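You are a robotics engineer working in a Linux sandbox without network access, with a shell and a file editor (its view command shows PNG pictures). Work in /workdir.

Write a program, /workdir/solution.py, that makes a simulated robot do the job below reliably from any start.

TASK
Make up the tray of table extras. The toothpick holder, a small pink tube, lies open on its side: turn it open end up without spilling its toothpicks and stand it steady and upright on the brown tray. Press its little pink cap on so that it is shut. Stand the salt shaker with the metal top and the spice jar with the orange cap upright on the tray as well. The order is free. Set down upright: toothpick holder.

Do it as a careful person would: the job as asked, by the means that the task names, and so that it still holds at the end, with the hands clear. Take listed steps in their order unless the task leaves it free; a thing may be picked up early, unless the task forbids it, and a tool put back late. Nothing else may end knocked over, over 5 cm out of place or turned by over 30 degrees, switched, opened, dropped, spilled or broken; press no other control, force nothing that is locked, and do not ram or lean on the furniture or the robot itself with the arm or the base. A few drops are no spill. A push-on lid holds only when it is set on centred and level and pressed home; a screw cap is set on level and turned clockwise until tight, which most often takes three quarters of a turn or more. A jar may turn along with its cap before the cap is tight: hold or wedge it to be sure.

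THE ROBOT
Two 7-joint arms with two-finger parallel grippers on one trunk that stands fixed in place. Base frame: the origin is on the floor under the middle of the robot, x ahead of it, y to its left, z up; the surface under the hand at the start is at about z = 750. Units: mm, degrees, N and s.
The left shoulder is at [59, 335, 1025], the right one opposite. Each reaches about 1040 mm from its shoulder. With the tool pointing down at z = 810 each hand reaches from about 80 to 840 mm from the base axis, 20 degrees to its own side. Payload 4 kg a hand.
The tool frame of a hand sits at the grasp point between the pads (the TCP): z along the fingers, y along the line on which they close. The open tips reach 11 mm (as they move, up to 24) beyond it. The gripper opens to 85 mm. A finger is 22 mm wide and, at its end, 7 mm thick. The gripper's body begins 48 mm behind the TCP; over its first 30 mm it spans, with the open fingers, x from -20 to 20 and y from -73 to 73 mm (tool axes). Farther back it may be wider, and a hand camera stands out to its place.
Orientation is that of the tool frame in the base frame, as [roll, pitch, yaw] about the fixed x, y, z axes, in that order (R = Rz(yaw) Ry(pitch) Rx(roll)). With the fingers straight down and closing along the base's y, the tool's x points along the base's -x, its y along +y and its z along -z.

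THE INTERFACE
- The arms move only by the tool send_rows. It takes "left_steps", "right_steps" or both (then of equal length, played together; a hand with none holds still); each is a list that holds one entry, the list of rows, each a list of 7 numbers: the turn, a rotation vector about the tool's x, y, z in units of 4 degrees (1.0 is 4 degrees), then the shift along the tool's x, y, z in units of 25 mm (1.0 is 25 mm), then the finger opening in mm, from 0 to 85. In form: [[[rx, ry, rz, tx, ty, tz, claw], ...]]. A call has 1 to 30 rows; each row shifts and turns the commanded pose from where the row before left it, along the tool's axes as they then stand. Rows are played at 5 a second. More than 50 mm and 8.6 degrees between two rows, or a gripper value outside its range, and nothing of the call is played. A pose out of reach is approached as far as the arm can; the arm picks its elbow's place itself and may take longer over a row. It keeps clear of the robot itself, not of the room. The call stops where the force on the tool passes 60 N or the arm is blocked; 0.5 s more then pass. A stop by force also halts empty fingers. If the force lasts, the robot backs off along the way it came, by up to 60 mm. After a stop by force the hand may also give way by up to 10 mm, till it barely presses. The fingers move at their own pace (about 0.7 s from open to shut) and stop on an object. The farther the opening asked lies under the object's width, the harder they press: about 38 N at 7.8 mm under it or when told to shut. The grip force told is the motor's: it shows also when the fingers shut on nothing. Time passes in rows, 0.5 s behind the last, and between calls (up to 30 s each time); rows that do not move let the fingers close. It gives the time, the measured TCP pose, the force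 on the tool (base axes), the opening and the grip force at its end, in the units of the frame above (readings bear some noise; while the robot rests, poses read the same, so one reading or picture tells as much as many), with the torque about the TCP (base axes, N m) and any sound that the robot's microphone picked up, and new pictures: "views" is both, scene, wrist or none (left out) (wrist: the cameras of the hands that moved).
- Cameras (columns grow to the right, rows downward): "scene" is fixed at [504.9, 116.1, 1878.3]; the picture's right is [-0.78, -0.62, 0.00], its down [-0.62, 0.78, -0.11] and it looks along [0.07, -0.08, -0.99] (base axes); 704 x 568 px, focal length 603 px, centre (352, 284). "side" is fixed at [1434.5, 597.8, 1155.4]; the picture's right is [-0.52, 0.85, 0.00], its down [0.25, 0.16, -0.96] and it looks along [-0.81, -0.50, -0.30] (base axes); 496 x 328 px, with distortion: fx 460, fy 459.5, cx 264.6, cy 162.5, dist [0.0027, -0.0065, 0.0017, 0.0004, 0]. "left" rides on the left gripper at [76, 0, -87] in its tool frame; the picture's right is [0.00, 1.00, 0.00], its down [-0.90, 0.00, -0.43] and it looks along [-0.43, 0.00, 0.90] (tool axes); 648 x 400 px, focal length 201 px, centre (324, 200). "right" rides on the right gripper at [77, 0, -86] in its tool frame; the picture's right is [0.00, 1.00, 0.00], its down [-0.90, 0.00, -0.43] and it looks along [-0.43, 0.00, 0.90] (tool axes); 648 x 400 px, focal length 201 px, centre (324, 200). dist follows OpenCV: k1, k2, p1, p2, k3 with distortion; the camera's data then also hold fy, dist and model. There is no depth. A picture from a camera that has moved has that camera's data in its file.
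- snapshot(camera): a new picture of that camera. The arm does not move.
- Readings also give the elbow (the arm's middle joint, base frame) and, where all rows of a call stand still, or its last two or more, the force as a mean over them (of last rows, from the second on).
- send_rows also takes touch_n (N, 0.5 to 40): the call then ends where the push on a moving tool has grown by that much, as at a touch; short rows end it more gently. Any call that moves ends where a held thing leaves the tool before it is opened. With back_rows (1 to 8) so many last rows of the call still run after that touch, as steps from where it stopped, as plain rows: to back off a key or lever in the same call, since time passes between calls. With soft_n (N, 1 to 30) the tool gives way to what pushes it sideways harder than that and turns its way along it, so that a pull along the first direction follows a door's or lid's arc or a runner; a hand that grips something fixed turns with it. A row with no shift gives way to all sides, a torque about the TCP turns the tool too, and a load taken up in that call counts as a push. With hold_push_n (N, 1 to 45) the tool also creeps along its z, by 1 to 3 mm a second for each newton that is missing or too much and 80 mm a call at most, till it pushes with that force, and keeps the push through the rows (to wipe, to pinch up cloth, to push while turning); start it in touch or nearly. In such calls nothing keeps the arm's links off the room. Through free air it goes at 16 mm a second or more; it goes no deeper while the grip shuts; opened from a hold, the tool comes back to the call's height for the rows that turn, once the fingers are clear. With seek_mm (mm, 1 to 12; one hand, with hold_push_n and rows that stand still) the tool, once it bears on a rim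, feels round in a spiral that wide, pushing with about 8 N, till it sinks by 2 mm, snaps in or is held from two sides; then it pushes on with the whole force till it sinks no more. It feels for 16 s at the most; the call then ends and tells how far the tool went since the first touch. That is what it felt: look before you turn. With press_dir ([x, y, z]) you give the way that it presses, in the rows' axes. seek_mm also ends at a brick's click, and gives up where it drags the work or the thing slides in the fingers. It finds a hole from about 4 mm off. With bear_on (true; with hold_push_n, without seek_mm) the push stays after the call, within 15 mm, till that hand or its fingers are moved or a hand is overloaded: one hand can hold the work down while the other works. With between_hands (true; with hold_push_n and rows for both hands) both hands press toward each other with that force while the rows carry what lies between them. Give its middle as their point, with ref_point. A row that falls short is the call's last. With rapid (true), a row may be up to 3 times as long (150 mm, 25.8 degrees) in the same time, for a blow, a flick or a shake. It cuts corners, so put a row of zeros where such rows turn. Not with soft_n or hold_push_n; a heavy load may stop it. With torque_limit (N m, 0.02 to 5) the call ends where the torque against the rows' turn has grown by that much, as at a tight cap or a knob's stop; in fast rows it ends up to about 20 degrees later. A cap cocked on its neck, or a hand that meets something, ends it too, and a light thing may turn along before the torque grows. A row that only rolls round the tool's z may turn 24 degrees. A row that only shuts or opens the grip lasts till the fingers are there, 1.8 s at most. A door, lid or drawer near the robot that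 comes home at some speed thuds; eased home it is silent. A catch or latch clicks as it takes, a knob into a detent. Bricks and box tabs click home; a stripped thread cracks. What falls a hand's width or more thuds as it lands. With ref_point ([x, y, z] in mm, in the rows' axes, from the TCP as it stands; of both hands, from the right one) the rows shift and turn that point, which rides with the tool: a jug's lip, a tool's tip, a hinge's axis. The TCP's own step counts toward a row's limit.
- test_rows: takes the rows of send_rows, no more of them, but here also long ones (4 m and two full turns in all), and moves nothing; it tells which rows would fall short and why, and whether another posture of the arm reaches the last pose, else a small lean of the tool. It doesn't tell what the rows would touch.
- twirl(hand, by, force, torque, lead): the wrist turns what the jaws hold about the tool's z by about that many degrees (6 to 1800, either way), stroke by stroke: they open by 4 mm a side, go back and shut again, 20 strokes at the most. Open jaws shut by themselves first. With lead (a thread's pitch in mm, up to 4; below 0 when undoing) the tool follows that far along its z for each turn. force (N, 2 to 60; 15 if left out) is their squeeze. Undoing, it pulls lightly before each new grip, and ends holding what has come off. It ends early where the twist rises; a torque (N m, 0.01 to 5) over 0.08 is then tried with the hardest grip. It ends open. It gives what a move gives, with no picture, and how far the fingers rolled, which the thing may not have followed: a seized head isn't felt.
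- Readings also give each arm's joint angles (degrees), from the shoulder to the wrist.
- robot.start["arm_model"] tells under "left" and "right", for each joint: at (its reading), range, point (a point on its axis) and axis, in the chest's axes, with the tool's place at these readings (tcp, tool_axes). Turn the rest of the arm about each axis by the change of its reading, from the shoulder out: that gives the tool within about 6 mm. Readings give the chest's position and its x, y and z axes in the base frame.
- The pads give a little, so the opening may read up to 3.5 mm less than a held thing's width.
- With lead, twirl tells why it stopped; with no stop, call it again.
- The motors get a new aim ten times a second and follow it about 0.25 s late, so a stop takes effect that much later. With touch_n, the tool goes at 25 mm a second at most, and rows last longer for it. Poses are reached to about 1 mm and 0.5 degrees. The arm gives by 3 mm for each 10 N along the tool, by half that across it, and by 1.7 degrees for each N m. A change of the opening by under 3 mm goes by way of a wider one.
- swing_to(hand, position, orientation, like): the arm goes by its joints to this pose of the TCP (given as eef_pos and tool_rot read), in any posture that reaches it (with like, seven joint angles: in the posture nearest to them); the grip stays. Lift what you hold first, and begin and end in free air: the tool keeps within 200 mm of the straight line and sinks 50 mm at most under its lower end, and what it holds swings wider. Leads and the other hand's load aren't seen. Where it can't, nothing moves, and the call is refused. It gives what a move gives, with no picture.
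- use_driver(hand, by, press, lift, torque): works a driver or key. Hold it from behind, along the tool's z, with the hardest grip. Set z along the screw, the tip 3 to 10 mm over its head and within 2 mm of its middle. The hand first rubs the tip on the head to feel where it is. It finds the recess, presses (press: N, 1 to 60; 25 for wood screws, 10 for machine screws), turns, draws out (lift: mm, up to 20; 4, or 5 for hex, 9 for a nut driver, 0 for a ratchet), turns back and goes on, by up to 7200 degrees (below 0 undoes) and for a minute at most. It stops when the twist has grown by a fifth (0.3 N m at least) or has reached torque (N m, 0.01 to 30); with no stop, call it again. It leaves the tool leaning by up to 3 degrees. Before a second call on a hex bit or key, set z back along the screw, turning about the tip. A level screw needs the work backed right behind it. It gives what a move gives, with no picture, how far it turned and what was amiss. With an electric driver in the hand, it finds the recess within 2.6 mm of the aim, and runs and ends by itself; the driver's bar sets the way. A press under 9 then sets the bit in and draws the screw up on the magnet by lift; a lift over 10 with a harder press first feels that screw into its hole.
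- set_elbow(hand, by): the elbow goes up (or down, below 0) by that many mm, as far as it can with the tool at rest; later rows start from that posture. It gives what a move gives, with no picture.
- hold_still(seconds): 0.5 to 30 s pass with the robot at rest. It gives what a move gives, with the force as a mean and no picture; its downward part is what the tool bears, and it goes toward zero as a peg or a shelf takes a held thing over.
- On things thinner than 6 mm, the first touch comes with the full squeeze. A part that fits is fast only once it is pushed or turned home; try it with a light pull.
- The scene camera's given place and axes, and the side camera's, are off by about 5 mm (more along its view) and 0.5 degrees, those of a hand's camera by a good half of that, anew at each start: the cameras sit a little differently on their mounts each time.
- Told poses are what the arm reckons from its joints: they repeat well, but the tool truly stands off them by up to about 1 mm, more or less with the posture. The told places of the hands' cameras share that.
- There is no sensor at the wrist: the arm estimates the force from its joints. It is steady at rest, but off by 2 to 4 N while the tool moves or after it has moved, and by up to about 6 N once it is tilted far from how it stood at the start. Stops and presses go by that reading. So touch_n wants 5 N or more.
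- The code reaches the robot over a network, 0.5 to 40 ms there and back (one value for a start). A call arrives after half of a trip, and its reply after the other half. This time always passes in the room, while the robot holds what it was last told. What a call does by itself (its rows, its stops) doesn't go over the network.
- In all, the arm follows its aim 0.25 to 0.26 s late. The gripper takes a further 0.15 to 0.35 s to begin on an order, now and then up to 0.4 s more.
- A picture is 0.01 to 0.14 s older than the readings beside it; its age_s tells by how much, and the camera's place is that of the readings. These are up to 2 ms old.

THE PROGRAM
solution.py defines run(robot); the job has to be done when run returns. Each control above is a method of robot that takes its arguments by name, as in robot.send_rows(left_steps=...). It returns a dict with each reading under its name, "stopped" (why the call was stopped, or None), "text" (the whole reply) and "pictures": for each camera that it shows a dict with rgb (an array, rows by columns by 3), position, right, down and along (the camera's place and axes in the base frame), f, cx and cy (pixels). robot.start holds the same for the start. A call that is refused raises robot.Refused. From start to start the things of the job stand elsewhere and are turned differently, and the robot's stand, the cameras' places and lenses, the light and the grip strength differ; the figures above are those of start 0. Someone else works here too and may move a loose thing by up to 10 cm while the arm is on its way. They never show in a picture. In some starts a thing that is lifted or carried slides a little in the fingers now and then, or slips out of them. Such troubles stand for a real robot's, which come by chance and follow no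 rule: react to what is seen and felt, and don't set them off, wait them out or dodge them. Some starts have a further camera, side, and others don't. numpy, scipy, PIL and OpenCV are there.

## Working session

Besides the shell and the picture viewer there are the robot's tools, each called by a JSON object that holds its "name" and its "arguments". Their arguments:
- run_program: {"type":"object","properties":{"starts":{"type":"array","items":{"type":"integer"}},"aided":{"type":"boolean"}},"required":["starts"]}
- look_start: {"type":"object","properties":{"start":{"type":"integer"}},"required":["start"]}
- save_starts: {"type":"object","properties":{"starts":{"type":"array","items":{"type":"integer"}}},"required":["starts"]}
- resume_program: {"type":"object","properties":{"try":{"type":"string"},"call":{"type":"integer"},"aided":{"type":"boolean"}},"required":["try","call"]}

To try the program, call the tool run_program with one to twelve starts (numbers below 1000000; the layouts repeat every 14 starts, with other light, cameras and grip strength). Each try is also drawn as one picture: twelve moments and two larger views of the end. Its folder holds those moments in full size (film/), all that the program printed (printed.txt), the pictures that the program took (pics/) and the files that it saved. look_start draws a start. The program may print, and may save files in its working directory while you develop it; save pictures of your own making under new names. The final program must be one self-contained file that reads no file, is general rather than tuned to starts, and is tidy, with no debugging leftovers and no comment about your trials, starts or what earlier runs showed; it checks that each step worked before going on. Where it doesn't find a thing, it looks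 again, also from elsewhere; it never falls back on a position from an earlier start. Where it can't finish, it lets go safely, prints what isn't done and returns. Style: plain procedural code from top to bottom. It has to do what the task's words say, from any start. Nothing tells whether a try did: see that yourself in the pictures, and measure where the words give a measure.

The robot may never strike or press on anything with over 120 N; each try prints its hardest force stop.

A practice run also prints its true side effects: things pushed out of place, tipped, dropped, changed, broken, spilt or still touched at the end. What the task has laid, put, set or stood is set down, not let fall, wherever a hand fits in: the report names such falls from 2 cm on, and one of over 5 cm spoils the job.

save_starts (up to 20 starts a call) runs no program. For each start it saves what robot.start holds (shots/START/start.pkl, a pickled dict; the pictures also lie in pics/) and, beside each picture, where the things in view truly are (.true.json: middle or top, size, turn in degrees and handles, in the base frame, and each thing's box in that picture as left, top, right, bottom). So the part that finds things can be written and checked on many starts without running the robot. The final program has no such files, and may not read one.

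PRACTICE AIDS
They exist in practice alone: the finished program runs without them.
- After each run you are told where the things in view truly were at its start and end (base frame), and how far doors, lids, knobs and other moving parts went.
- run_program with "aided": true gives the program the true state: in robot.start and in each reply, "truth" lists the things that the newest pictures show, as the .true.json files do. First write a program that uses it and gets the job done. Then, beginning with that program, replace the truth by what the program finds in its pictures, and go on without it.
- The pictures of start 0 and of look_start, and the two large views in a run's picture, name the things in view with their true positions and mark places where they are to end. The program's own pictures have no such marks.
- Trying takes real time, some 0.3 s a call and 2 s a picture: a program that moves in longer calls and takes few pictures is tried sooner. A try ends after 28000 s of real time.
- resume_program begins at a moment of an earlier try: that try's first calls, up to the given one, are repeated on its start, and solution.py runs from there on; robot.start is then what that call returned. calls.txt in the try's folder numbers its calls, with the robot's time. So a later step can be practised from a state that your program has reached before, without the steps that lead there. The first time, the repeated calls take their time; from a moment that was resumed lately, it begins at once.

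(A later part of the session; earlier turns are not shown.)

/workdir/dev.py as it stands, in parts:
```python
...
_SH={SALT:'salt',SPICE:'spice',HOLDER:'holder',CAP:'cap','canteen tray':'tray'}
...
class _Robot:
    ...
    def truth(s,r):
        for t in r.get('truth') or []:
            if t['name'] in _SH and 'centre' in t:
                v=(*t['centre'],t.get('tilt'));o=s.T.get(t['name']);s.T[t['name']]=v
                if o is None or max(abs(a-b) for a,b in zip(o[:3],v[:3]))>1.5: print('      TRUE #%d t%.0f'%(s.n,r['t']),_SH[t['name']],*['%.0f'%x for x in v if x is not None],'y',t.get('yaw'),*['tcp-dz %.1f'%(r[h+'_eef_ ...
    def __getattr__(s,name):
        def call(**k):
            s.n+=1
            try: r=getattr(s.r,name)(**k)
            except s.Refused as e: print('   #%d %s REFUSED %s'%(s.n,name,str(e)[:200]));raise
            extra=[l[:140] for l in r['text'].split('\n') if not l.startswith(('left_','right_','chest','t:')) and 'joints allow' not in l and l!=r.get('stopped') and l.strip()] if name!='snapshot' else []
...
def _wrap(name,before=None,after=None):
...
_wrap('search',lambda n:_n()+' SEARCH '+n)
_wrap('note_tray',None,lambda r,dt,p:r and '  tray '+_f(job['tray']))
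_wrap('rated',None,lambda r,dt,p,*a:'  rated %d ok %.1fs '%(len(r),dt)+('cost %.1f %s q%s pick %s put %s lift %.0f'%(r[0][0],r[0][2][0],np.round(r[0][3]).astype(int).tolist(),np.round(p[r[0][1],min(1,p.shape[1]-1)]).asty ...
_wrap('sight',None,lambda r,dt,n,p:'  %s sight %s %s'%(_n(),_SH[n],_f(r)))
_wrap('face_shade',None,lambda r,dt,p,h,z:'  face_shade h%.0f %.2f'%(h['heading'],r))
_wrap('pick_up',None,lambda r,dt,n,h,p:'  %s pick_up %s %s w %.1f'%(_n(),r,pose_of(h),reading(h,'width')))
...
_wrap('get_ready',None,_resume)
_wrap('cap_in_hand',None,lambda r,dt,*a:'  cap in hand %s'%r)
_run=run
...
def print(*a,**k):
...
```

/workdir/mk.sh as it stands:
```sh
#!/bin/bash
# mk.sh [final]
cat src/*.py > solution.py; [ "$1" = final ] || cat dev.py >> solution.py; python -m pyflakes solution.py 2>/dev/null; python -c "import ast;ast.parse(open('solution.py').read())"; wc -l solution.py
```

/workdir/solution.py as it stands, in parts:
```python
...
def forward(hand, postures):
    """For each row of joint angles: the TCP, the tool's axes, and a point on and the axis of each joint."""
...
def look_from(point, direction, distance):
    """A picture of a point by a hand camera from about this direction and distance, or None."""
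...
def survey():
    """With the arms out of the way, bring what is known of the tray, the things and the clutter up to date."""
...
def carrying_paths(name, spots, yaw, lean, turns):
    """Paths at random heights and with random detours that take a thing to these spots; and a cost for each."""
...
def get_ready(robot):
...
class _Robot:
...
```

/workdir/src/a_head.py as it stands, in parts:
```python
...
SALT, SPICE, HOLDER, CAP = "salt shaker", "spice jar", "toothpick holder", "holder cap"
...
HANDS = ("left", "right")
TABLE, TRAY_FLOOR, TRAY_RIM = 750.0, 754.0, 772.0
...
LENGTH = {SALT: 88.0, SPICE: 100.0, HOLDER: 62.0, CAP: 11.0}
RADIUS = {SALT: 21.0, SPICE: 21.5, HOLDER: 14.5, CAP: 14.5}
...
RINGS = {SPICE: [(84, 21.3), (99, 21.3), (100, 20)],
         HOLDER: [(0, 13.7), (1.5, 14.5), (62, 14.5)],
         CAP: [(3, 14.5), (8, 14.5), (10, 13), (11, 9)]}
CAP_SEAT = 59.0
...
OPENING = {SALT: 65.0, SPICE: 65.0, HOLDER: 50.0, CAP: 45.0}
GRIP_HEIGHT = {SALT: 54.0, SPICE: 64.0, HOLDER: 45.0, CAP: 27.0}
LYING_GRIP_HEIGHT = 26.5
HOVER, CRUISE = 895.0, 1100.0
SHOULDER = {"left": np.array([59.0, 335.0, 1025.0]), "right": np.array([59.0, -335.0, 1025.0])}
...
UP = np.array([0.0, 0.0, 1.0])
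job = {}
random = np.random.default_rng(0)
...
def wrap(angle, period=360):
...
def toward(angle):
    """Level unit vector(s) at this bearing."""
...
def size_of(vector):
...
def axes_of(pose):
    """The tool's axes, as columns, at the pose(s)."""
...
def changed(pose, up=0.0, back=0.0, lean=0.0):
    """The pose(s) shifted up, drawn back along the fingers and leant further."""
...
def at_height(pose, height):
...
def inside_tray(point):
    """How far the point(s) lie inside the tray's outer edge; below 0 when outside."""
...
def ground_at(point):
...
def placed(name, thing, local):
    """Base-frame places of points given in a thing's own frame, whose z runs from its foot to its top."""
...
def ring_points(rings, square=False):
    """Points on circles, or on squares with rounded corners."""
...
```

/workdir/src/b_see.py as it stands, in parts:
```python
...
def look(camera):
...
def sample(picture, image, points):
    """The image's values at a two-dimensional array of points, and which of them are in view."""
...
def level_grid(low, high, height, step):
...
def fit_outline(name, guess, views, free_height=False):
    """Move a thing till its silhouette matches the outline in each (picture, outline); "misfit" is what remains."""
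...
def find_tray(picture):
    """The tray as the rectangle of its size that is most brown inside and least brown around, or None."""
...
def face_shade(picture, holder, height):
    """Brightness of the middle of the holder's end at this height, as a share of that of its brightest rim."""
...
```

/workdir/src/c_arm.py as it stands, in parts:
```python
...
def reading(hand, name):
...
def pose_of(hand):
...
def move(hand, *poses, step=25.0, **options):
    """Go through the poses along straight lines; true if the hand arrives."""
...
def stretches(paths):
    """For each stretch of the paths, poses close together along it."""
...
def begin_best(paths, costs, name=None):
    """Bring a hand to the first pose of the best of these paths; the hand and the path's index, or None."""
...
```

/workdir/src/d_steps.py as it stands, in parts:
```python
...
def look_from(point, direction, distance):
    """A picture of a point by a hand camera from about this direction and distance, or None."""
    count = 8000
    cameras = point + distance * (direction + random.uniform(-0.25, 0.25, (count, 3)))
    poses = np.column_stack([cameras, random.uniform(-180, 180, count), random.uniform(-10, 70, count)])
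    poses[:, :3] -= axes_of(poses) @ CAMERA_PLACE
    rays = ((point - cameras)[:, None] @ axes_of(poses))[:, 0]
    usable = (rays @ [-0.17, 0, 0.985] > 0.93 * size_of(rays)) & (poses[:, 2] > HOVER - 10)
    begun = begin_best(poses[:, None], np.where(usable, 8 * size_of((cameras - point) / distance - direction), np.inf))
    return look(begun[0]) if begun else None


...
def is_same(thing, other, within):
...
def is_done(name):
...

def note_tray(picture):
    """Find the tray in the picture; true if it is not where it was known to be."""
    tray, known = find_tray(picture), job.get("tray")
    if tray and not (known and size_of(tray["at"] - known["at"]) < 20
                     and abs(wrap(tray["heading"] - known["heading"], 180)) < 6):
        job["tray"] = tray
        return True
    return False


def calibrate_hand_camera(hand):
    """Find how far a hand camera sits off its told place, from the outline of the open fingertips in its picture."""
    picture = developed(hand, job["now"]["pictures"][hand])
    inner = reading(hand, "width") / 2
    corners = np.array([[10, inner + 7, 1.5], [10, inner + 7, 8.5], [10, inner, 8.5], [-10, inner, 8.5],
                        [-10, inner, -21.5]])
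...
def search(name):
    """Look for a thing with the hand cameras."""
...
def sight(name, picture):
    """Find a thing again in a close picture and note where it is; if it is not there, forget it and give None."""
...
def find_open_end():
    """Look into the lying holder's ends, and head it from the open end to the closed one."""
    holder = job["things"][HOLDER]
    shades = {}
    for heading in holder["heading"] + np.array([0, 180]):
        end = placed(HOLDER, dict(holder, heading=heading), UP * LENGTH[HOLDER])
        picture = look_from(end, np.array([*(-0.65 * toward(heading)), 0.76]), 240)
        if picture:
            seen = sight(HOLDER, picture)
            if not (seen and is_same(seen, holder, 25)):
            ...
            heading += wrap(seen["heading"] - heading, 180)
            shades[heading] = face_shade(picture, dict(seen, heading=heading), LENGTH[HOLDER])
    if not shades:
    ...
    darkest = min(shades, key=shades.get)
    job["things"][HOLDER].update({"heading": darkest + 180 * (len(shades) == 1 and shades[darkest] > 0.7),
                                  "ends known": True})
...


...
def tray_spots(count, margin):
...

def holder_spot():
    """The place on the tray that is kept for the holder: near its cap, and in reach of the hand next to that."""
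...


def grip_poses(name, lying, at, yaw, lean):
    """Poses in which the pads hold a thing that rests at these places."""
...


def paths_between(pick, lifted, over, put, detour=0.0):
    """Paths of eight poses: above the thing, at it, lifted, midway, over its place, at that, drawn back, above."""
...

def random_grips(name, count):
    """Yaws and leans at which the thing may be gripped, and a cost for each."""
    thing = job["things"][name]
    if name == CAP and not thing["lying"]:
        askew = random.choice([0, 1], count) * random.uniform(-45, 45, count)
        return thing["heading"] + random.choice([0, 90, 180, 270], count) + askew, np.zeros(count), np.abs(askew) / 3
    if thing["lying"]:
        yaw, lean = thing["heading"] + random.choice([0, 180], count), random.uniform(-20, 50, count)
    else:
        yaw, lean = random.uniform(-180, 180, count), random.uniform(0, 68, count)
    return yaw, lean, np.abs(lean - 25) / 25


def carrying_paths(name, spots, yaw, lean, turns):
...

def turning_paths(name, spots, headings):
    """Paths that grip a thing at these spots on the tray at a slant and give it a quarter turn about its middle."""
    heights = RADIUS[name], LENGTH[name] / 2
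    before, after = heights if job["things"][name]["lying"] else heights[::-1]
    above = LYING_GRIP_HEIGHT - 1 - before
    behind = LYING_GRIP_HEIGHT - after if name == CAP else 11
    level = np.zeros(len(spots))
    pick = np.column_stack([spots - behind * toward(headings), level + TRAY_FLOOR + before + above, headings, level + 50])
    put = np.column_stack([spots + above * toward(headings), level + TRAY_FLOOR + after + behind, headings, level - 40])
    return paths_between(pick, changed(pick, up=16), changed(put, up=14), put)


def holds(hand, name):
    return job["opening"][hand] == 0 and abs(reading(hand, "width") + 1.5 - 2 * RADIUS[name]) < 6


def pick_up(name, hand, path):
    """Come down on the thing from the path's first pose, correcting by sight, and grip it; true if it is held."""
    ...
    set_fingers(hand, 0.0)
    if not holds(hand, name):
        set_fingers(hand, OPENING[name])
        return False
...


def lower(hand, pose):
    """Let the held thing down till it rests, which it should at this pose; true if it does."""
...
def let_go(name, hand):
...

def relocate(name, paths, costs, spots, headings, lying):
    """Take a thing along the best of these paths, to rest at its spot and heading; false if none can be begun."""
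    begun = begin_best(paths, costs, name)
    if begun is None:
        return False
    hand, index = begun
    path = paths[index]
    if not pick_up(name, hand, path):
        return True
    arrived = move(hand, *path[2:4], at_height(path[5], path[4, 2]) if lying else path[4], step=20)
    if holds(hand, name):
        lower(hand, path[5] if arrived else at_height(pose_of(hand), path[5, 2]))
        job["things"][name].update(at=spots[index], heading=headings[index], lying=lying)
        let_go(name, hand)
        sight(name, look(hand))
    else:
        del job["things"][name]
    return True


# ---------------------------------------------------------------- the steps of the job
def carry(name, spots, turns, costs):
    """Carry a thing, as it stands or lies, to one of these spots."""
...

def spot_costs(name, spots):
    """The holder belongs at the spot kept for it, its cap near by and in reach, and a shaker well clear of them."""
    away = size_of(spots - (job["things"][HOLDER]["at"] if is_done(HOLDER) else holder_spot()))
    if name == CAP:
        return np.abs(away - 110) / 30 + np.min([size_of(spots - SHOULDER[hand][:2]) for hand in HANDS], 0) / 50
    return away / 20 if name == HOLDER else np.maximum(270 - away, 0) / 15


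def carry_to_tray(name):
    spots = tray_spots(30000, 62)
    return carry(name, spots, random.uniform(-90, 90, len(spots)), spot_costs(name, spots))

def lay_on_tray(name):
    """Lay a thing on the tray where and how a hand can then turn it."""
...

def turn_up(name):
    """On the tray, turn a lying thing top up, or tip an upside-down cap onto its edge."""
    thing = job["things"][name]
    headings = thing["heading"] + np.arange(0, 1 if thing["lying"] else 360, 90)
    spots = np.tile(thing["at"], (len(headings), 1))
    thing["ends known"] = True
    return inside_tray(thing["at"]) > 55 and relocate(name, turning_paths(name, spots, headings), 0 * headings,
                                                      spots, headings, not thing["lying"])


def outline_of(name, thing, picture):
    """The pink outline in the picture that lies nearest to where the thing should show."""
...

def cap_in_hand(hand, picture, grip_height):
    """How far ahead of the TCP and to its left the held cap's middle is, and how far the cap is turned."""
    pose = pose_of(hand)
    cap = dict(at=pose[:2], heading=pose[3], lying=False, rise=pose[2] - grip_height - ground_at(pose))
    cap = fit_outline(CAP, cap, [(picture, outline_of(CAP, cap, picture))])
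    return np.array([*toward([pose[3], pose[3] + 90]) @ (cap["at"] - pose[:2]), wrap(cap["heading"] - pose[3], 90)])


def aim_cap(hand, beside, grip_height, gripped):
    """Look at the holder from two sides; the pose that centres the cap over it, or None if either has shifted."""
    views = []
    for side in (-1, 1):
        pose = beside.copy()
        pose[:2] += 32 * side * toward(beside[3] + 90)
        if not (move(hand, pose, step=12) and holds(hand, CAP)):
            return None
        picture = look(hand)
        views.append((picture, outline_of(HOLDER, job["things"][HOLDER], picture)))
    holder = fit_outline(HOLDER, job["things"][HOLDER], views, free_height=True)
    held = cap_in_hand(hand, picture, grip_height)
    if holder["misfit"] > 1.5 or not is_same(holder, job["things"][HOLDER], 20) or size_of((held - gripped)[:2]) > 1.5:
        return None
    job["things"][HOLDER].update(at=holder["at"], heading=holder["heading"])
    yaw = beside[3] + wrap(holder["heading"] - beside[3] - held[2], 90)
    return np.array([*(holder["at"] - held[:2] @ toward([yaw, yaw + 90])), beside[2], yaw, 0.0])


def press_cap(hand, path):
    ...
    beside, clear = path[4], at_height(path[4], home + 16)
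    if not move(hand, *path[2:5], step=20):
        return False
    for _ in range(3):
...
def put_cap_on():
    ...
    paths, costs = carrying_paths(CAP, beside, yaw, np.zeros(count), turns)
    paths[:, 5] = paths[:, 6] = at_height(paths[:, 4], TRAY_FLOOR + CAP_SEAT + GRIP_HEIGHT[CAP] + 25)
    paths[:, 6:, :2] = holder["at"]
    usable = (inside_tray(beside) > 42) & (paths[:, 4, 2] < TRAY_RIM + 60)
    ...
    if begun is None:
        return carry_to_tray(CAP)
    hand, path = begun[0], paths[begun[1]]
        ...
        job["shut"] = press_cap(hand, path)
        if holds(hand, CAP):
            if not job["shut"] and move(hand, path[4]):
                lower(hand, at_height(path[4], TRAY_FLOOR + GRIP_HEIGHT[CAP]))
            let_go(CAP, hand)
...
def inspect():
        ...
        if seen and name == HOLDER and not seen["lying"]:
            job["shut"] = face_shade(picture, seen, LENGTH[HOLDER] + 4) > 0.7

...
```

View /workdir/v/m.png

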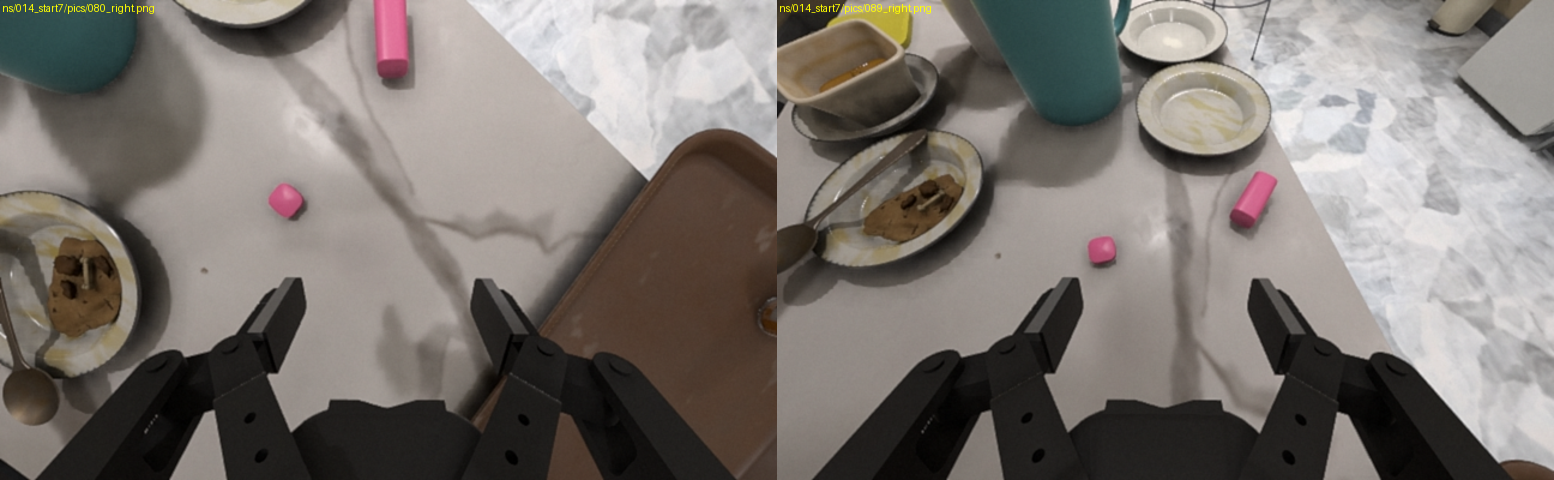

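```bash
cd /workdir; cp -r src src_v1; cat > ed1.py <<'E'
import re
def sub(f,a,b):
    s=open(f).read();assert s.count(a)==1,(f,s.count(a),a);open(f,'w').write(s.replace(a,b))
def fn(f,name,new):
    s=open(f).read();m=re.search(r'^def %s\(.*?(?=^def |^# ------|\Z)'%name,s,re.S|re.M);assert m,name
    open(f,'w').write(s[:m.start()]+(new.strip('\n')+'\n\n\n' if new else '')+s[m.end():])
A,B,C,D=['src/%s.py'%n for n in('a_head','b_see','c_arm','d_steps')]
E
cat > ed2.py <<'E'
from ed1 import *
sub(A,'''GRIP_HEIGHT = {SALT: 54.0, SPICE: 64.0, HOLDER: 45.0, CAP: 27.0}
LYING_GRIP_HEIGHT = 26.5
''','''GRIP_HEIGHT = {SALT: 54.0, SPICE: 64.0, HOLDER: 45.0}
FINGER_REACH, FINGER_HALF_WIDTH = 23.6, 11.0
''')
fn(B,'face_shade','''
def mouth_shade(picture, holder):
    """Brightness of the holder's top end where an open mouth is dark, as a share of that where it is light."""
    top = LENGTH[HOLDER]
    if holder["lying"]:
        regions = level_grid((2, -9), (10, 10), top, 1.0), level_grid((-9, -7), (-2, 8), top, 1.0)
    else:
        regions = level_grid((-4, -4), (5, 5), top + 4, 1.0), ring_points([(top + 2, 13)], square=True)[None]
    dark, light = (sample(picture, picture["image"][..., 0], placed(HOLDER, holder, local))[0] for local in regions)
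    return np.percentile(dark, 20) / np.median(light)
''')
sub(D,'''rays @ [-0.17, 0, 0.985] > 0.93 * size_of(rays)''','''rays @ [-0.24, 0, 0.97] > 0.955 * size_of(rays)''')
sub(D,'''    count = 8000
''','''    count = 12000
''')
sub(D,'''face_shade(picture, dict(seen, heading=heading), LENGTH[HOLDER])''','''mouth_shade(picture, dict(seen, heading=heading))''')
sub(D,'''shades[darkest] > 0.7)''','''shades[darkest] > 0.9)''')
sub(D,'''face_shade(picture, seen, LENGTH[HOLDER] + 4) > 0.7''','''mouth_shade(picture, seen) > 0.7''')
fn(D,'note_tray','''
def note_tray(picture):
    """Find the tray in the picture; true if it is not where it was known to be.  What is on it has gone along."""
    tray, known = find_tray(picture), job.get("tray")
    if tray and known:
        turn = wrap(tray["heading"] - known["heading"], 180)
        if size_of(tray["at"] - known["at"]) < 15 and abs(turn) < 5:
            return False
        for thing in job["things"].values():
            if inside_tray(thing["at"]) > 20:
                thing["at"] = tray["at"] + (thing["at"] - known["at"]) @ toward([turn, turn + 90])
    if tray:
        job["tray"] = tray
    return bool(tray)
''')
fn(D,'holder_spot','''
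def shoulder_distances(point):
    return np.array([size_of(point - SHOULDER[hand][:2]) for hand in HANDS])


def holder_spot():
    """The place on the tray that is kept for the holder: near its cap, and if it can be in reach of the same hand."""
    cap, spots = job["things"].get(CAP, job["tray"])["at"], tray_spots(2000, 95)
    stretch = 5 * np.maximum(shoulder_distances(spots) - 610, 0) + 300 * (shoulder_distances(cap)[:, None] > 680)
    return spots[np.argmin(size_of(spots - cap) + stretch.min(0))]
''')
fn(D,'grip_poses','''
def middle_height(name, lying):
    return RADIUS[name] if lying else LENGTH[name] / 2


def grip_poses(name, lying, at, yaw, lean):
    """Poses in which the pads hold a thing that rests at these places; a low thing is held by the fingertips."""
    if lying or name == CAP:
        slant = np.radians(lean)
        height = 2.8 + FINGER_REACH * np.cos(slant) + FINGER_HALF_WIDTH * np.abs(np.sin(slant))
        behind = np.minimum((height - middle_height(name, lying)) * np.tan(slant), 11)
        at = at - behind[:, None] * toward(yaw)
    else:
        height = np.full(len(yaw), GRIP_HEIGHT[name])
    return np.column_stack([at, ground_at(at) + height, yaw, lean])
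''')
fn(D,'random_grips','''
def random_grips(name, count):
    """Yaws and leans at which the thing may be gripped, and a cost for each."""
    thing = job["things"][name]
    if name == CAP and not thing["lying"]:
        askew, lean = random.choice([0, 1], (2, count)) * random.uniform([[-45], [0]], [[45], [35]], (2, count))
        return thing["heading"] + random.choice([0, 90, 180, 270], count) + askew, lean, np.abs(askew) / 3 + lean / 10
    if thing["lying"]:
        yaw, lean = thing["heading"] + random.choice([0, 180], count), random.uniform(-20, 50, count)
    else:
        yaw, lean = random.uniform(-180, 180, count), random.uniform(0, 68, count)
    return yaw, lean, np.abs(lean - 25) / 25
''')
fn(D,'turning_paths','''
def turning_paths(name, spots, headings):
    """Paths that grip a thing at these spots on the tray at a slant and turn it about its middle.

    A lying thing gets a quarter turn.  An upside-down cap is turned on past its edge, so that it tips over.
    """
    lying = job["things"][name]["lying"]
    lean, turn = (50.0, 90) if lying else (57.0, 106)
    pick = grip_poses(name, lying, spots, headings, np.full(len(spots), lean))
    before, after = (np.pad(spots, ((0, 0), (0, 1))) + UP * (TRAY_FLOOR + middle_height(name, state))
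                     for state in (lying, not lying))
    put = changed(pick, lean=-turn)
    put[:, :3] = after + ((pick[:, None, :3] - before[:, None]) @ axes_of(pick) @ axes_of(put).swapaxes(1, 2))[:, 0]
    return paths_between(pick, changed(pick, up=16), changed(put, up=14), put)
''')
fn(D,'holds','''
def holds(hand):
    return job["opening"][hand] == 0 and reading(hand, "width") > 5
''')
sub(D,'''    if not holds(hand, name):
        set_fingers''','''    if abs(reading(hand, "width") + 1.5 - 2 * RADIUS[name]) > 6:
        set_fingers''')
sub(D,'''def lower(hand, pose):''','''def carry_along(hand, poses):
    """Take the held thing through the poses in short stages; true if it arrives.

    A change in the fingers' opening tells that it has slid down onto the table.  It is then lifted clear again.
    """
    width, extra = reading(hand, "width"), 0
    for pose in np.concatenate(list(stretches(np.array(poses)[None])), 1)[0]:
        if not (move(hand, changed(pose, up=extra), step=18) and holds(hand)):
            return False
        if not extra and abs(reading(hand, "width") - width) > 1.5:
            extra = 35
            move(hand, changed(pose, up=extra))
    return holds(hand)


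def lower(hand, pose):''')
fn(D,'relocate','''
def relocate(name, paths, costs, spots, headings, lying):
    """Take a thing along the best of these paths, to rest at its spot and heading; false if none can be begun."""
    begun = begin_best(paths, costs, name)
    if begun is None:
        return False
    hand, index = begun
    path = paths[index]
    if not pick_up(name, hand, path):
        return True
    arrived = carry_along(hand, [*path[1:4], at_height(path[5], path[4, 2]) if lying else path[4]])
    if holds(hand):
        lower(hand, path[5] if arrived else at_height(pose_of(hand), path[5, 2]))
        job["things"][name].update(at=spots[index], heading=headings[index], lying=lying)
        let_go(name, hand)
        sight(name, look(hand))
    else:
        del job["things"][name]
    return True
''')
fn(D,'spot_costs','''
def spot_costs(name, spots):
    """The holder belongs at the spot kept for it, its cap near by and in reach, and a shaker well clear of them."""
    holder = job["things"][HOLDER]["at"] if is_done(HOLDER) else holder_spot()
    away = size_of(spots - holder)
    if name == CAP:
        reach = shoulder_distances(spots)[shoulder_distances(holder).argmin()]
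        return np.abs(away - 120) / 30 + np.maximum(reach - 620, 0) / 5
    return away / 20 if name == HOLDER else np.maximum(270 - away, 0) / 15
''')
sub(D,'''def lay_on_tray(name):''','''def bring_cap_nearer():
    """Move the cap onto the tray or, where no hand reaches that far, part of the way."""
    spots = tray_spots(30000, 62)
    spots += (job["things"][CAP]["at"] - spots) * np.maximum(random.uniform(-0.8, 0.8, (len(spots), 1)), 0)
    costs = np.where(np.abs(inside_tray(spots) - 8) > 50, spot_costs(CAP, spots), np.inf)
    return carry(CAP, spots, random.uniform(-90, 90, len(spots)), costs)


def lay_on_tray(name):''')
fn(D,'turn_up','''
def turn_up(name):
    """On the tray, turn a lying thing or an upside-down cap top up."""
    thing = job["things"][name]
    headings = thing["heading"] + np.arange(0, 1 if thing["lying"] else 360, 90)
    spots = np.tile(thing["at"], (len(headings), 1))
    return inside_tray(thing["at"]) > 55 and relocate(name, turning_paths(name, spots, headings), 0 * headings,
                                                      spots, headings, False)
''')
fn(D,'cap_in_hand','''
def cap_in_hand(hand, picture, grip_height):
    """How far ahead of the TCP the held cap's middle shows, going by its rear edge."""
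    pose = pose_of(hand)
    cap = dict(at=pose[:2], heading=pose[3], lying=False, rise=pose[2] - grip_height - ground_at(pose))
    height, half = RINGS[CAP][2]
    strip = level_grid((-30, -3), (-5, 3), height, 0.1)
    colours = sample(picture, picture["image"], placed(CAP, cap, strip))[0].mean(1)
    pink = colours[:, 0] - colours[:, 1]
    return strip[np.argmax(pink > (pink[:30].mean() + pink[-30:].mean()) / 2), 0, 0] + half
''')
fn(D,'aim_cap','''
def aim_cap(hand, beside, grip_height, gripped):
    """Look at the holder from two sides; the pose that centres the cap over it, or None if either has shifted."""
    views, held = [], []
    for side in (-1, 1):
        pose = beside.copy()
        pose[:2] += 32 * side * toward(beside[3] + 90)
        if not (move(hand, pose, step=12) and holds(hand)):
            return None
        picture = look(hand)
        views.append((picture, outline_of(HOLDER, job["things"][HOLDER], picture)))
        held.append(cap_in_hand(hand, picture, grip_height))
    holder = fit_outline(HOLDER, job["things"][HOLDER], views, free_height=True)
    if holder["misfit"] > 1.5 or not is_same(holder, job["things"][HOLDER], 20) or abs(np.mean(held) - gripped) > 2:
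        return None
    job["things"][HOLDER].update(at=holder["at"], heading=holder["heading"])
    yaw = beside[3] + wrap(holder["heading"] - beside[3], 90)
    return np.array([*(holder["at"] - gripped * toward(yaw)), beside[2], yaw, 0.0])
''')
sub(D,'''    if not move(hand, *path[2:5], step=20):
        return False''','''    if not carry_along(hand, path[1:5]):
        return False''')
sub(D,'''    paths[:, 5] = paths[:, 6] = at_height(paths[:, 4], TRAY_FLOOR + CAP_SEAT + GRIP_HEIGHT[CAP] + 25)
''','''    rests = paths[:, 5].copy()
    paths[:, 5] = paths[:, 6] = changed(rests, up=CAP_SEAT + 25)
''')
sub(D,'''        return carry_to_tray(CAP)''','''        return bring_cap_nearer()''')
sub(D,'''        if holds(hand, CAP):
            if not job["shut"] and move(hand, path[4]):
                lower(hand, at_height(path[4], TRAY_FLOOR + GRIP_HEIGHT[CAP]))''','''        if holds(hand):
            if not job["shut"] and move(hand, path[4]):
                lower(hand, rests[begun[1]])''')
sub('dev.py',"_wrap('face_shade',None,lambda r,dt,p,h,z:'  face_shade h%.0f %.2f'%(h['heading'],r))","_wrap('mouth_shade',None,lambda r,dt,p,h:'  mouth_shade h%.0f %.2f'%(h['heading'],r))")
sub('dev.py',"'  cap in hand %s'%r","'  cap in hand %.1f'%r")
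sub('dev.py','''                v=(*t['centre'],t.get('tilt'));o=s.T.get(t['name']);s.T[t['name']]=v
                if o is None or max(abs(a-b) for a,b in zip(o[:3],v[:3]))>1.5: print(''','''                v=(*t['centre'],t.get('tilt'));o=s.T.get(t['name']);s.T[t['name']]=v
                hs=[h for h in HANDS if r.get(h+'_gripper_force',0)>5 and size_of(np.array(r[h+'_eef_pos'])-v[:3])<70]
                if hs:
                    rel=(np.array(v[:3])-r[hs[0]+'_eef_pos'])@Rotation.from_euler('xyz',r[hs[0]+'_tool_rot'],degrees=True).as_matrix()
                    o=s.T.get('rel');
                    if o is None or o[0]!=t['name'] or size_of(o[1]-rel)>2.5: print('      INHAND #%d'%s.n,_SH[t['name']],rel,'tilt',v[3],'w',r[hs[0]+'_width'],'at',np.round(v[:3]));s.T['rel']=(t['name'],rel)
                elif o is None or max(abs(a-b) for a,b in zip(o[:3],v[:3]))>1.5: s.T.pop('rel',0);print(''')
sub('dev.py',""",*['tcp-dz %.1f'%(r[h+'_eef_pos'][2]-v[2]) for h in HANDS if r.get(h+'_gripper_force',0)>5])""",")")
E
python ed2.py && ./mk.sh && grep -n "GRIP_HEIGHT\|holds(" src/*.py | cut -c1-150
```

```text
1157 solution.py
src/a_head.py:35:GRIP_HEIGHT = {SALT: 54.0, SPICE: 64.0, HOLDER: 45.0}
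src/d_steps.py:182:        height = np.full(len(yaw), GRIP_HEIGHT[name])
src/d_steps.py:236:def holds(hand):
src/d_steps.py:269:        if not (move(hand, changed(pose, up=extra), step=18) and holds(hand)):
src/d_steps.py:274:    return holds(hand)
src/d_steps.py:306:    if holds(hand):
src/d_steps.py:394:        if not (move(hand, pose, step=12) and holds(hand)):
src/d_steps.py:446:        if holds(hand):
```

```bash
cd /workdir; cat > x2.py <<'E'


def T(n=CAP):
    r=job['robot'].snapshot(camera='scene');t=[t for t in r['truth'] if t['name']==n];print('   T',n,[(t['centre'],t.get('tilt'),t.get('yaw')) for t in t])
def views():
    c=job['things'][CAP]['at']
    for d,dist in((UP,170),(np.array([-.65,0,.76]),190)):
        p=look_from(np.array([*c,760]),d,dist)
        if p: sight(CAP,p)
def inhand():
    cap=job['things'][CAP];n=200
    yaw=cap['heading']+random.choice([0,90,180,270],n)
    paths,costs=carrying_paths(CAP,np.tile(cap['at'],(n,1)),yaw,np.zeros(n),np.zeros(n))
    b=begin_best(paths,costs,CAP)
    if b and pick_up(CAP,b[0],paths[b[1]]):
        cap_in_hand(b[0],look(b[0]),26.4);let_go(CAP,b[0])
def run(robot):
    get_ready(_Robot(robot));survey()
    for k in range(2):
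        if not turn_up(CAP):
            print('LAY',lay_on_tray(CAP));print('TURN',turn_up(CAP))
        T();survey()
        if job['things'][CAP]['lying']:
            print('TURN2',turn_up(CAP));T()
        views();inhand();survey()
E
./mk.sh; cat x2.py >> solution.py
```

```text
1157 solution.py
```

{"name": "run_program", "arguments": {"starts": [14,17,19], "aided": true}}

```text
start 14: the program ran to its end; ended at 278 s after 156 calls; force stops 0; side effects: none; picture: runs/015_start14/film.png
truly, at the start (base frame, mm): toothpick holder middle [479.0, -161.0, 764.0], turned -45.0 degrees; canteen tray middle [606.0, 224.0, 761.0], turned 90.0 degrees; salt shaker middle [888.0, -100.0, 794.0], turned -84.0 degrees; spice jar middle [1013.0, 260.0, 800.0], turned 6.0 degrees; curry plate middle [496.0, -317.0, 764.0], turned -50.0 degrees; jug lid middle [682.0, -402.0, 970.0], turned 28.0 degrees; water jug middle [660.0, -414.0, 859.0], turned 28.0 degrees; holder cap middle [660.0, -140.0, 755.0], turned -90.0 degrees; yoghurt plate middle [496.0, -505.0, 764.0], turned -15.0 degrees; chicken scrap middle [830.0, -232.0, 765.0], turned -117.0 degrees; chicken bone middle [845.0, -239.0, 766.0], turned -142.0 degrees; chicken scrap middle [851.0, -259.0, 767.0], turned -70.0 degrees; jug lid middle [751.0, -570.0, 997.0], turned 2.0 degrees; flatbread piece middle [865.0, -242.0, 758.0]; chicken scrap middle [872.0, -245.0, 765.0], turned -105.0 degrees; water jug middle [729.0, -571.0, 869.0], turned 2.0 degrees
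truly, at the end (base frame, mm): toothpick holder middle [479.0, -161.0, 764.0], turned -45.0 degrees; canteen tray middle [606.0, 224.0, 761.0], turned 90.0 degrees; salt shaker middle [888.0, -100.0, 794.0], turned -84.0 degrees; spice jar middle [1013.0, 260.0, 800.0], turned 6.0 degrees

start 17: the program ran to its end; ended at 248 s after 136 calls; force stops 0; side effects: none; picture: runs/015_start17/film.png
truly, at the start (base frame, mm): toothpick holder middle [379.0, -161.0, 764.0], turned -45.0 degrees; canteen tray middle [520.0, 170.0, 761.0], turned -90.0 degrees; salt shaker middle [890.0, 122.0, 794.0], turned -30.0 degrees; spice jar middle [815.0, 247.0, 800.0], turned 166.0 degrees; holder cap middle [560.0, -140.0, 755.0], turned -90.0 degrees; jug lid middle [582.0, -402.0, 970.0], turned 28.0 degrees; water jug middle [560.0, -414.0, 859.0], turned 28.0 degrees; curry plate middle [396.0, -317.0, 764.0], turned -50.0 degrees; chicken scrap middle [730.0, -232.0, 765.0], turned -117.0 degrees; chicken bone middle [745.0, -239.0, 766.0], turned -142.0 degrees; chicken scrap middle [751.0, -259.0, 767.0], turned -70.0 degrees; flatbread piece middle [765.0, -242.0, 758.0]; chicken scrap middle [772.0, -245.0, 765.0], turned -105.0 degrees; bread plate middle [775.0, -255.0, 764.0], turned -80.0 degrees; tumbler middle [630.0, 495.0, 796.0], turned -90.0 degrees; serving spoon middle [817.0, -257.0, 780.0], turned -125.0 degrees
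truly, at the end (base frame, mm): toothpick holder middle [379.0, -161.0, 764.0], turned -45.0 degrees; canteen tray middle [520.0, 170.0, 761.0], turned -90.0 degrees; salt shaker middle [890.0, 122.0, 794.0], turned -30.0 degrees; spice jar middle [815.0, 247.0, 800.0], turned 166.0 degrees

start 19: the program crashed; ended at 56 s after 26 calls; force stops 0; side effects: none; picture: runs/015_start19/film.png
truly, at the start (base frame, mm): toothpick holder middle [429.0, -211.0, 764.0], turned -45.0 degrees; canteen tray middle [570.0, 120.0, 761.0], turned -90.0 degrees; salt shaker middle [663.0, -133.0, 794.0], turned -175.0 degrees; spice jar middle [890.0, 190.0, 800.0], turned 168.0 degrees; jug lid middle [632.0, -452.0, 970.0], turned 28.0 degrees; curry plate middle [446.0, -367.0, 764.0], turned -50.0 degrees; holder cap middle [610.0, -190.0, 755.0], turned -90.0 degrees; water jug middle [610.0, -464.0, 859.0], turned 28.0 degrees; tumbler middle [680.0, 445.0, 796.0], turned -90.0 degrees; chicken scrap middle [780.0, -282.0, 765.0], turned -117.0 degrees; chicken bone middle [795.0, -289.0, 766.0], turned -142.0 degrees; chicken scrap middle [801.0, -309.0, 767.0], turned -70.0 degrees; yoghurt plate middle [446.0, -555.0, 764.0], turned -15.0 degrees; lid middle [890.0, 190.0, 844.0], turned 168.0 degrees; flatbread piece middle [815.0, -292.0, 758.0]; chicken scrap middle [822.0, -295.0, 765.0], turned -105.0 degrees
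truly, at the end (base frame, mm): toothpick holder middle [429.0, -211.0, 764.0], turned -45.0 degrees; canteen tray middle [570.0, 120.0, 761.0], turned -90.0 degrees; salt shaker middle [663.0, -133.0, 794.0], turned -175.0 degrees; spice jar middle [890.0, 190.0, 800.0], turned 168.0 degrees; holder cap middle [503.0, 16.0, 759.0], turned -55.0 degrees; lid middle [890.0, 190.0, 844.0], turned 168.0 degrees; curry plate middle [446.0, -367.0, 764.0], turned -50.0 degrees; chicken scrap middle [780.0, -282.0, 765.0], turned -117.0 degrees; tumbler middle [680.0, 445.0, 796.0], turned -90.0 degrees; chicken bone middle [795.0, -289.0, 766.0], turned -142.0 degrees
Traceback (most recent call last):
  File "solution.py", line 1178, in run
    print('LAY',lay_on_tray(CAP));print('TURN',turn_up(CAP))
                                               ~~~~~~~^^^^^
  File "solution.py", line 936, in turn_up
    thing = job["things"][name]
            ~~~~~~~~~~~~~^^^^^^
KeyError: 'holder cap'
```

```bash
cd /workdir; cut -c1-190 runs/015_start14/log.txt | tail -n +6 | head -70; echo; tail -n +6 runs/015_start19/log.txt | cut -c1-190; grep "  T \|TURN\|LAY" runs/015_start17/log.txt; ls runs/015_start19/pics | grep png | tr '\n' ' '
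```

```text
  mount {'left': array([-0.7, -0.6, -9.1]), 'right': array([-1.1,  2.3, -0.5]), 'scene': array([ 3.4, -8.5,  2.3])}
  tray [605. 220.] h90 m0.92 r0.0
  rated 137 ok 0.9s cost 17.8 l q[43, 47, 20, 52, 39, 102, -107] pick [600, 235, 779, 83, 57] put [604, 267, 774, 83, -49] lift 16
  rated 400 ok 3.1s cost 32.3 l q[46, 37, 9, 47, 3, 86, -39] pick [652, -141, 778, 0, 14] put [594, 190, 782, -14, 14] lift 34
  #14 t40 sight cap [ 662.1 -141.3] h1 m0.27 r0.0
  #16 t43 sight cap [ 662.  -141.2] h-2 m0.19 r0.0
      INHAND #18 cap [-2.3  0.5 23.4] tilt 1 w 28.7 at [ 660. -142.  755.]
  #18 t48 pick_up True [ 656.2 -141.5  778.2   -1.    14.9] w 28.7
      INHAND #31 tray [ -9.1 -35.9  50.4] tilt 0 w 28.7 at [606. 224. 761.]
      INHAND #31 cap [-2.3  0.3 23.3] tilt 1 w 28.7 at [597. 189. 789.]
   #32 t65 send_rows l [593.4 190.8 782.1] F [-0.5, 0.3, 0.2] w 28.7 stopped in row 25 (left hand): touch 
      INHAND #32 tray [ -1.4 -35.3  21.4] tilt 0 w 28.7 at [606. 224. 761.]
      INHAND #32 cap [-1.9 -0.1 22.3] tilt 1 w 28.7 at [597. 190. 760.]
  #35 t68 sight cap [598.4 188.2] h-13 m0.30 r0.0
LAY True
  rated 2 ok 0.0s cost 18.0 l q[47, 49, 18, 48, 41, 104, -106] pick [596, 177, 779, 77, 57] put [603, 209, 774, 77, -49] lift 16
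  #40 t80 sight cap [598.2 189.2] h-15 m0.28 r0.0
  #42 t83 sight cap [598.5 189.1] h-12 m0.26 r0.0
      INHAND #44 tray [10.6  0.4 48.8] tilt 0 w 28.7 at [606. 224. 761.]
      INHAND #44 cap [-10.2  -0.1  20.7] tilt 0 w 28.7 at [598. 190. 759.]
  #44 t88 pick_up True [595.6 178.6 778.9  77.6  56.7] w 28.7
      INHAND #45 tray [-2.  -0.3 57.6] tilt 0 w 28.7 at [606. 224. 761.]
      INHAND #45 cap [-9.7  0.1 20.1] tilt 0 w 28.7 at [599. 189. 775.]
      INHAND #46 tray [ 4.8 -0.1 54.6] tilt 0 w 28.7 at [606. 224. 761.]
      INHAND #46 cap [-9.9 -0.3 20.3] tilt 10 w 28.7 at [598. 190. 774.]
      INHAND #47 tray [14.3 -0.  50.3] tilt 0 w 28.7 at [606. 224. 761.]
      INHAND #47 cap [-10.5   0.1  20. ] tilt 21 w 28.7 at [598. 187. 771.]
      INHAND #48 tray [20.4 -1.  44.9] tilt 0 w 28.7 at [606. 224. 761.]
      INHAND #48 cap [-9.5  0.1 20. ] tilt 32 w 28.7 at [599. 187. 771.]
      INHAND #49 tray [25.4  0.4 38.2] tilt 0 w 28.7 at [606. 224. 761.]
      INHAND #49 cap [-10.1  -0.3  19.7] tilt 42 w 28.7 at [597. 186. 770.]
      INHAND #50 tray [28.7 -0.5 32.7] tilt 0 w 28.7 at [606. 224. 761.]
      INHAND #50 cap [-10.3   0.2  19.9] tilt 53 w 28.7 at [598. 185. 771.]
      INHAND #51 tray [31.9 -0.5 25.1] tilt 0 w 28.7 at [606. 224. 761.]
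      INHAND #51 cap [-10.   -0.4  19.7] tilt 63 w 28.7 at [597. 184. 771.]
      INHAND #52 tray [31.3 -0.7 21.1] tilt 0 w 28.7 at [606. 224. 761.]
      INHAND #52 cap [-9.9 -0.2 19.4] tilt 74 w 28.7 at [598. 186. 775.]
      INHAND #53 tray [32.6 -0.8 15.1] tilt 0 w 28.7 at [606. 224. 761.]
      INHAND #53 cap [-9.6  0.  20.3] tilt 85 w 28.7 at [598. 185. 776.]
      INHAND #54 tray [31.4 -0.5 11.3] tilt 0 w 28.7 at [606. 224. 761.]
      INHAND #54 cap [-10.1  -0.4  20. ] tilt 95 w 28.7 at [598. 187. 780.]
      INHAND #55 tray [29.6 -0.4  5.6] tilt 0 w 28.7 at [606. 224. 761.]
      INHAND #55 cap [-9.6  0.5 19.9] tilt 106 w 28.7 at [599. 188. 781.]
   #56 t100 send_rows l [603.  209.8 777.9] F [-0.7, 1.5, 3.5] w 28.7 stopped in row 9 (left hand): touch 
      INHAND #56 tray [22.3 -0.2  0.1] tilt 0 w 28.7 at [606. 224. 761.]
      INHAND #56 cap [-9.6 -0.3 20. ] tilt 106 w 28.7 at [598. 189. 772.]
   #57 t102 send_rows l [603.  209.6 777.9] F [-0.6, 0.1, 3.5] w 28.7 stopped in row 4 (left hand): touch 
      INHAND #57 tray [22.4 -0.3 -0. ] tilt 0 w 28.7 at [606. 224. 761.]
      INHAND #57 cap [-10.1  -0.2  20.6] tilt 106 w 28.7 at [598. 188. 772.]
      TRUE #58 t103 cap 594 170 759 0 y -104.0
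  #60 t104 sight cap [596.1 171.6] h-13 m0.46 r0.0
TURN True
   T holder cap [([594.0, 170.0, 759.0], 0, -104.0)]
  rated 47 ok 0.2s cost 3.3 l q[26, 37, 18, 46, -16, 91, -148] pick [630, 118, 895, 135, -9] put [630, 118, 895, 135, -9] lift 0
  #70 t127 sight cap [595.2 170.8] h-16 m0.32 r0.0
  rated 0 ok 0.0s 
  rated 195 ok 1.1s cost 4.6 l q[17, 36, 1, 46, 0, 98, -90] pick [595, 171, 780, 74, 0] put [595, 171, 780, 74, 0] lift 30
  #74 t137 sight cap [596.2 169.6] h-13 m0.27 r0.0
  #76 t140 sight cap [595.9 170. ] h-16 m0.25 r0.0
      INHAND #78 tray [54.7 -5.7 19.5] tilt 0 w 28.7 at [606. 224. 761.]
      INHAND #78 cap [-0.7  0.3 21.7] tilt 1 w 28.7 at [597. 169. 759.]
  #78 t145 pick_up True [596.7 169.9 780.7  74.5  -0.2] w 28.7
  cap in hand -1.8
  rated 1 ok 0.0s cost 18.7 l q[49, 48, 18, 49, 41, 103, -106] pick [593, 159, 779, 74, 57] put [602, 191, 774, 74, -49] lift 16
   #87 swing_to REFUSED it found no way there; nothing moved
  #87 t162 SWING FAILED
   #88 swing_to REFUSED it found no way there; nothing moved
  #88 t162 SWING FAILED
  rated 143 ok 1.1s cost 17.3 l q[46, 46, 37, 60, 29, 98, -105] pick [574, 298, 779, 91, 57] put [573, 331, 774, 91, -49] lift 16
  rated 397 ok 3.1s cost 21.5 l q[17, 36, 1, 46, 0, 98, -91] pick [596, 170, 780, 74, 0] put [574, 309, 780, 91, 0] lift 30

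  mount {'left': array([ 2.6, -2.3, -2.3]), 'right': array([ 3.7, -0.3,  0.3]), 'scene': array([ 0.3, -0.5,  0.1])}
  tray [570. 120.] h90 m0.92 r0.0
  rated 146 ok 1.0s cost 17.3 r q[11, 51, -23, 45, -38, 100, 102] pick [553, 92, 779, 133, 57] put [531, 116, 774, 133, -49] lift 16
  rated 400 ok 3.4s cost 28.3 l q[42, 39, -20, 46, 29, 86, -57] pick [601, -191, 779, 1, 20] put [480, 104, 783, 43, 20] lift 34
  #13 t38 sight cap [ 611.5 -188.2] h1 m0.21 r0.0
  #15 t42 sight cap [ 610.8 -188.2] h1 m0.14 r-0.0
      INHAND #17 cap [-0.6  0.6 24.1] tilt 1 w 28.9 at [ 610. -189.  756.]
  #17 t46 pick_up True [ 602.5 -188.6  778.9    0.6   19.6] w 28.9
      TRUE #25 t54 cap 504 16 761 4 y -55.0
   #26 t56 send_rows l [504.5  43.5 811.8] F [1.6, -1.5, 0.5] w 0.0 stopped in row 2 (left hand): the held thing left the tool 
      INHAND #26 cap [-33.6  21.7  44.1] tilt 0 w 0.0 at [503.  16. 759.]
LAY True
LAY True
TURN True
   T holder cap [([514.0, 143.0, 759.0], 0, -117.0)]
   T holder cap [([518.0, 162.0, 759.0], 0, -116.0)]
000_left.png 000_right.png 000_scene.png 000_side.png 012_scene.png 018_left.png 020_left.png 
```

```bash
cd /workdir; sed -n 80,92p runs/015_start14/calls.txt; cat > x3.py <<'E'


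def run(robot):
    get_ready(_Robot(robot));R=job['robot'];hand='left'
    print(reading(hand,'joint angles'),pose_of(hand),R.start['arm_model'][hand]['range'])
    goal=np.array([49,48,18,49,41,103,-106.])
    start=reading(hand,'joint angles')
    for posture in np.linspace(start,goal,6)[1:]:
        tcp, axes = forward(hand, posture[None])[:2]
        o = Rotation.from_matrix(axes[0]).as_euler("xyz", degrees=True)
        try: job['now']=R.swing_to(hand=hand, position=tcp[0].tolist(), orientation=o.tolist(), like=posture.tolist())
        except R.Refused: pass
        print(posture,tcp[0],reading(hand,'joint angles'),pose_of(hand))
E
./mk.sh; cat x3.py >> solution.py
```

```text
80 146.3 s send_rows
81 147.8 s send_rows
82 150.3 s send_rows
83 153.3 s swing_to
84 156.3 s swing_to
85 156.3 s snapshot
86 161.5 s swing_to
87 168.5 s swing_to
88 170.9 s send_rows
89 170.9 s snapshot
90 174.0 s send_rows
91 174.0 s snapshot
92 177.1 s send_rows
1157 solution.py
```

{"name": "resume_program", "arguments": {"try": "015_start14", "call": 86}}

```text
start 14: the program ran to its end; ended at 170 s after 6 calls; force stops 0; side effects: none; picture: runs/016_start14/film.png
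truly, at the start (base frame, mm): toothpick holder middle [479.0, -161.0, 764.0], turned -45.0 degrees; canteen tray middle [606.0, 224.0, 761.0], turned 90.0 degrees; salt shaker middle [888.0, -100.0, 794.0], turned -84.0 degrees; spice jar middle [1013.0, 260.0, 800.0], turned 6.0 degrees; curry plate middle [496.0, -317.0, 764.0], turned -50.0 degrees; jug lid middle [682.0, -402.0, 970.0], turned 28.0 degrees; water jug middle [660.0, -414.0, 859.0], turned 28.0 degrees; holder cap middle [660.0, -140.0, 755.0], turned -90.0 degrees; yoghurt plate middle [496.0, -505.0, 764.0], turned -15.0 degrees; chicken scrap middle [830.0, -232.0, 765.0], turned -117.0 degrees; chicken bone middle [845.0, -239.0, 766.0], turned -142.0 degrees; chicken scrap middle [851.0, -259.0, 767.0], turned -70.0 degrees; jug lid middle [751.0, -570.0, 997.0], turned 2.0 degrees; flatbread piece middle [865.0, -242.0, 758.0]; chicken scrap middle [872.0, -245.0, 765.0], turned -105.0 degrees; water jug middle [729.0, -571.0, 869.0], turned 2.0 degrees
truly, at the end (base frame, mm): toothpick holder middle [479.0, -161.0, 764.0], turned -45.0 degrees; canteen tray middle [606.0, 224.0, 761.0], turned 90.0 degrees; salt shaker middle [888.0, -100.0, 794.0], turned -84.0 degrees; spice jar middle [1013.0, 260.0, 800.0], turned 6.0 degrees; holder cap middle [597.0, 169.0, 759.0], turned -104.0 degrees; tumbler middle [730.0, 495.0, 796.0], turned -90.0 degrees
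```

```bash
cd /workdir; cat $(ls -d runs/* | tail -1)/log.txt | cut -c1-250
```

```text
  mount {'left': array([-0.7, -0.6, -9.1]), 'right': array([-1.1,  2.3, -0.5]), 'scene': array([ 3.4, -8.5,  2.3])}
[ -1.9  24.1  12.1  69.4  20.7  96.9 -53.3] [ 459.2  524.1 1115.9   70.6   15.7] [[-175.0, 175.0], [-126.0, 126.0], [-175.0, 175.0], [2.0, 145.0], [-175.0, 175.0], [-117.0, 117.0], [-175.0, 175.0]]
[  8.3  28.9  13.3  65.3  24.8  98.1 -63.8] [ 506.7  474.2 1113.2] [  7.6  29.   12.2  65.1  25.   98.4 -64.3] [ 507.2  473.7 1112.6   74.1   24.4]
[ 18.5  33.7  14.5  61.2  28.8  99.3 -74.4] [ 547.2  411.5 1110.5] [ 17.8  33.8  13.   61.1  29.6  99.7 -75. ] [ 547.4  411.6 1110.2   76.9   34.1]
[ 28.6  38.4  15.6  57.2  32.9 100.6 -84.9] [ 577.4  336.8 1108.3] [ 28.   38.6  14.3  56.7  33.7 101.2 -85.1] [ 577.5  336.2 1109.    78.    42.8]
[ 38.8  43.2  16.8  53.1  36.9 101.8 -95.5] [ 593.9  251.9 1106.5] [ 38.6  43.3  16.1  52.9  37.6 102.  -95.8] [ 594.2  251.7 1107.1   77.3   50.6]
   #5 swing_to REFUSED it found no way there; nothing moved
[  49.   48.   18.   49.   41.  103. -106.] [ 593.6  159.4 1104.9] [ 38.6  43.3  16.1  52.9  37.6 102.  -95.8] [ 594.2  251.7 1107.1   77.3   50.6]
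```

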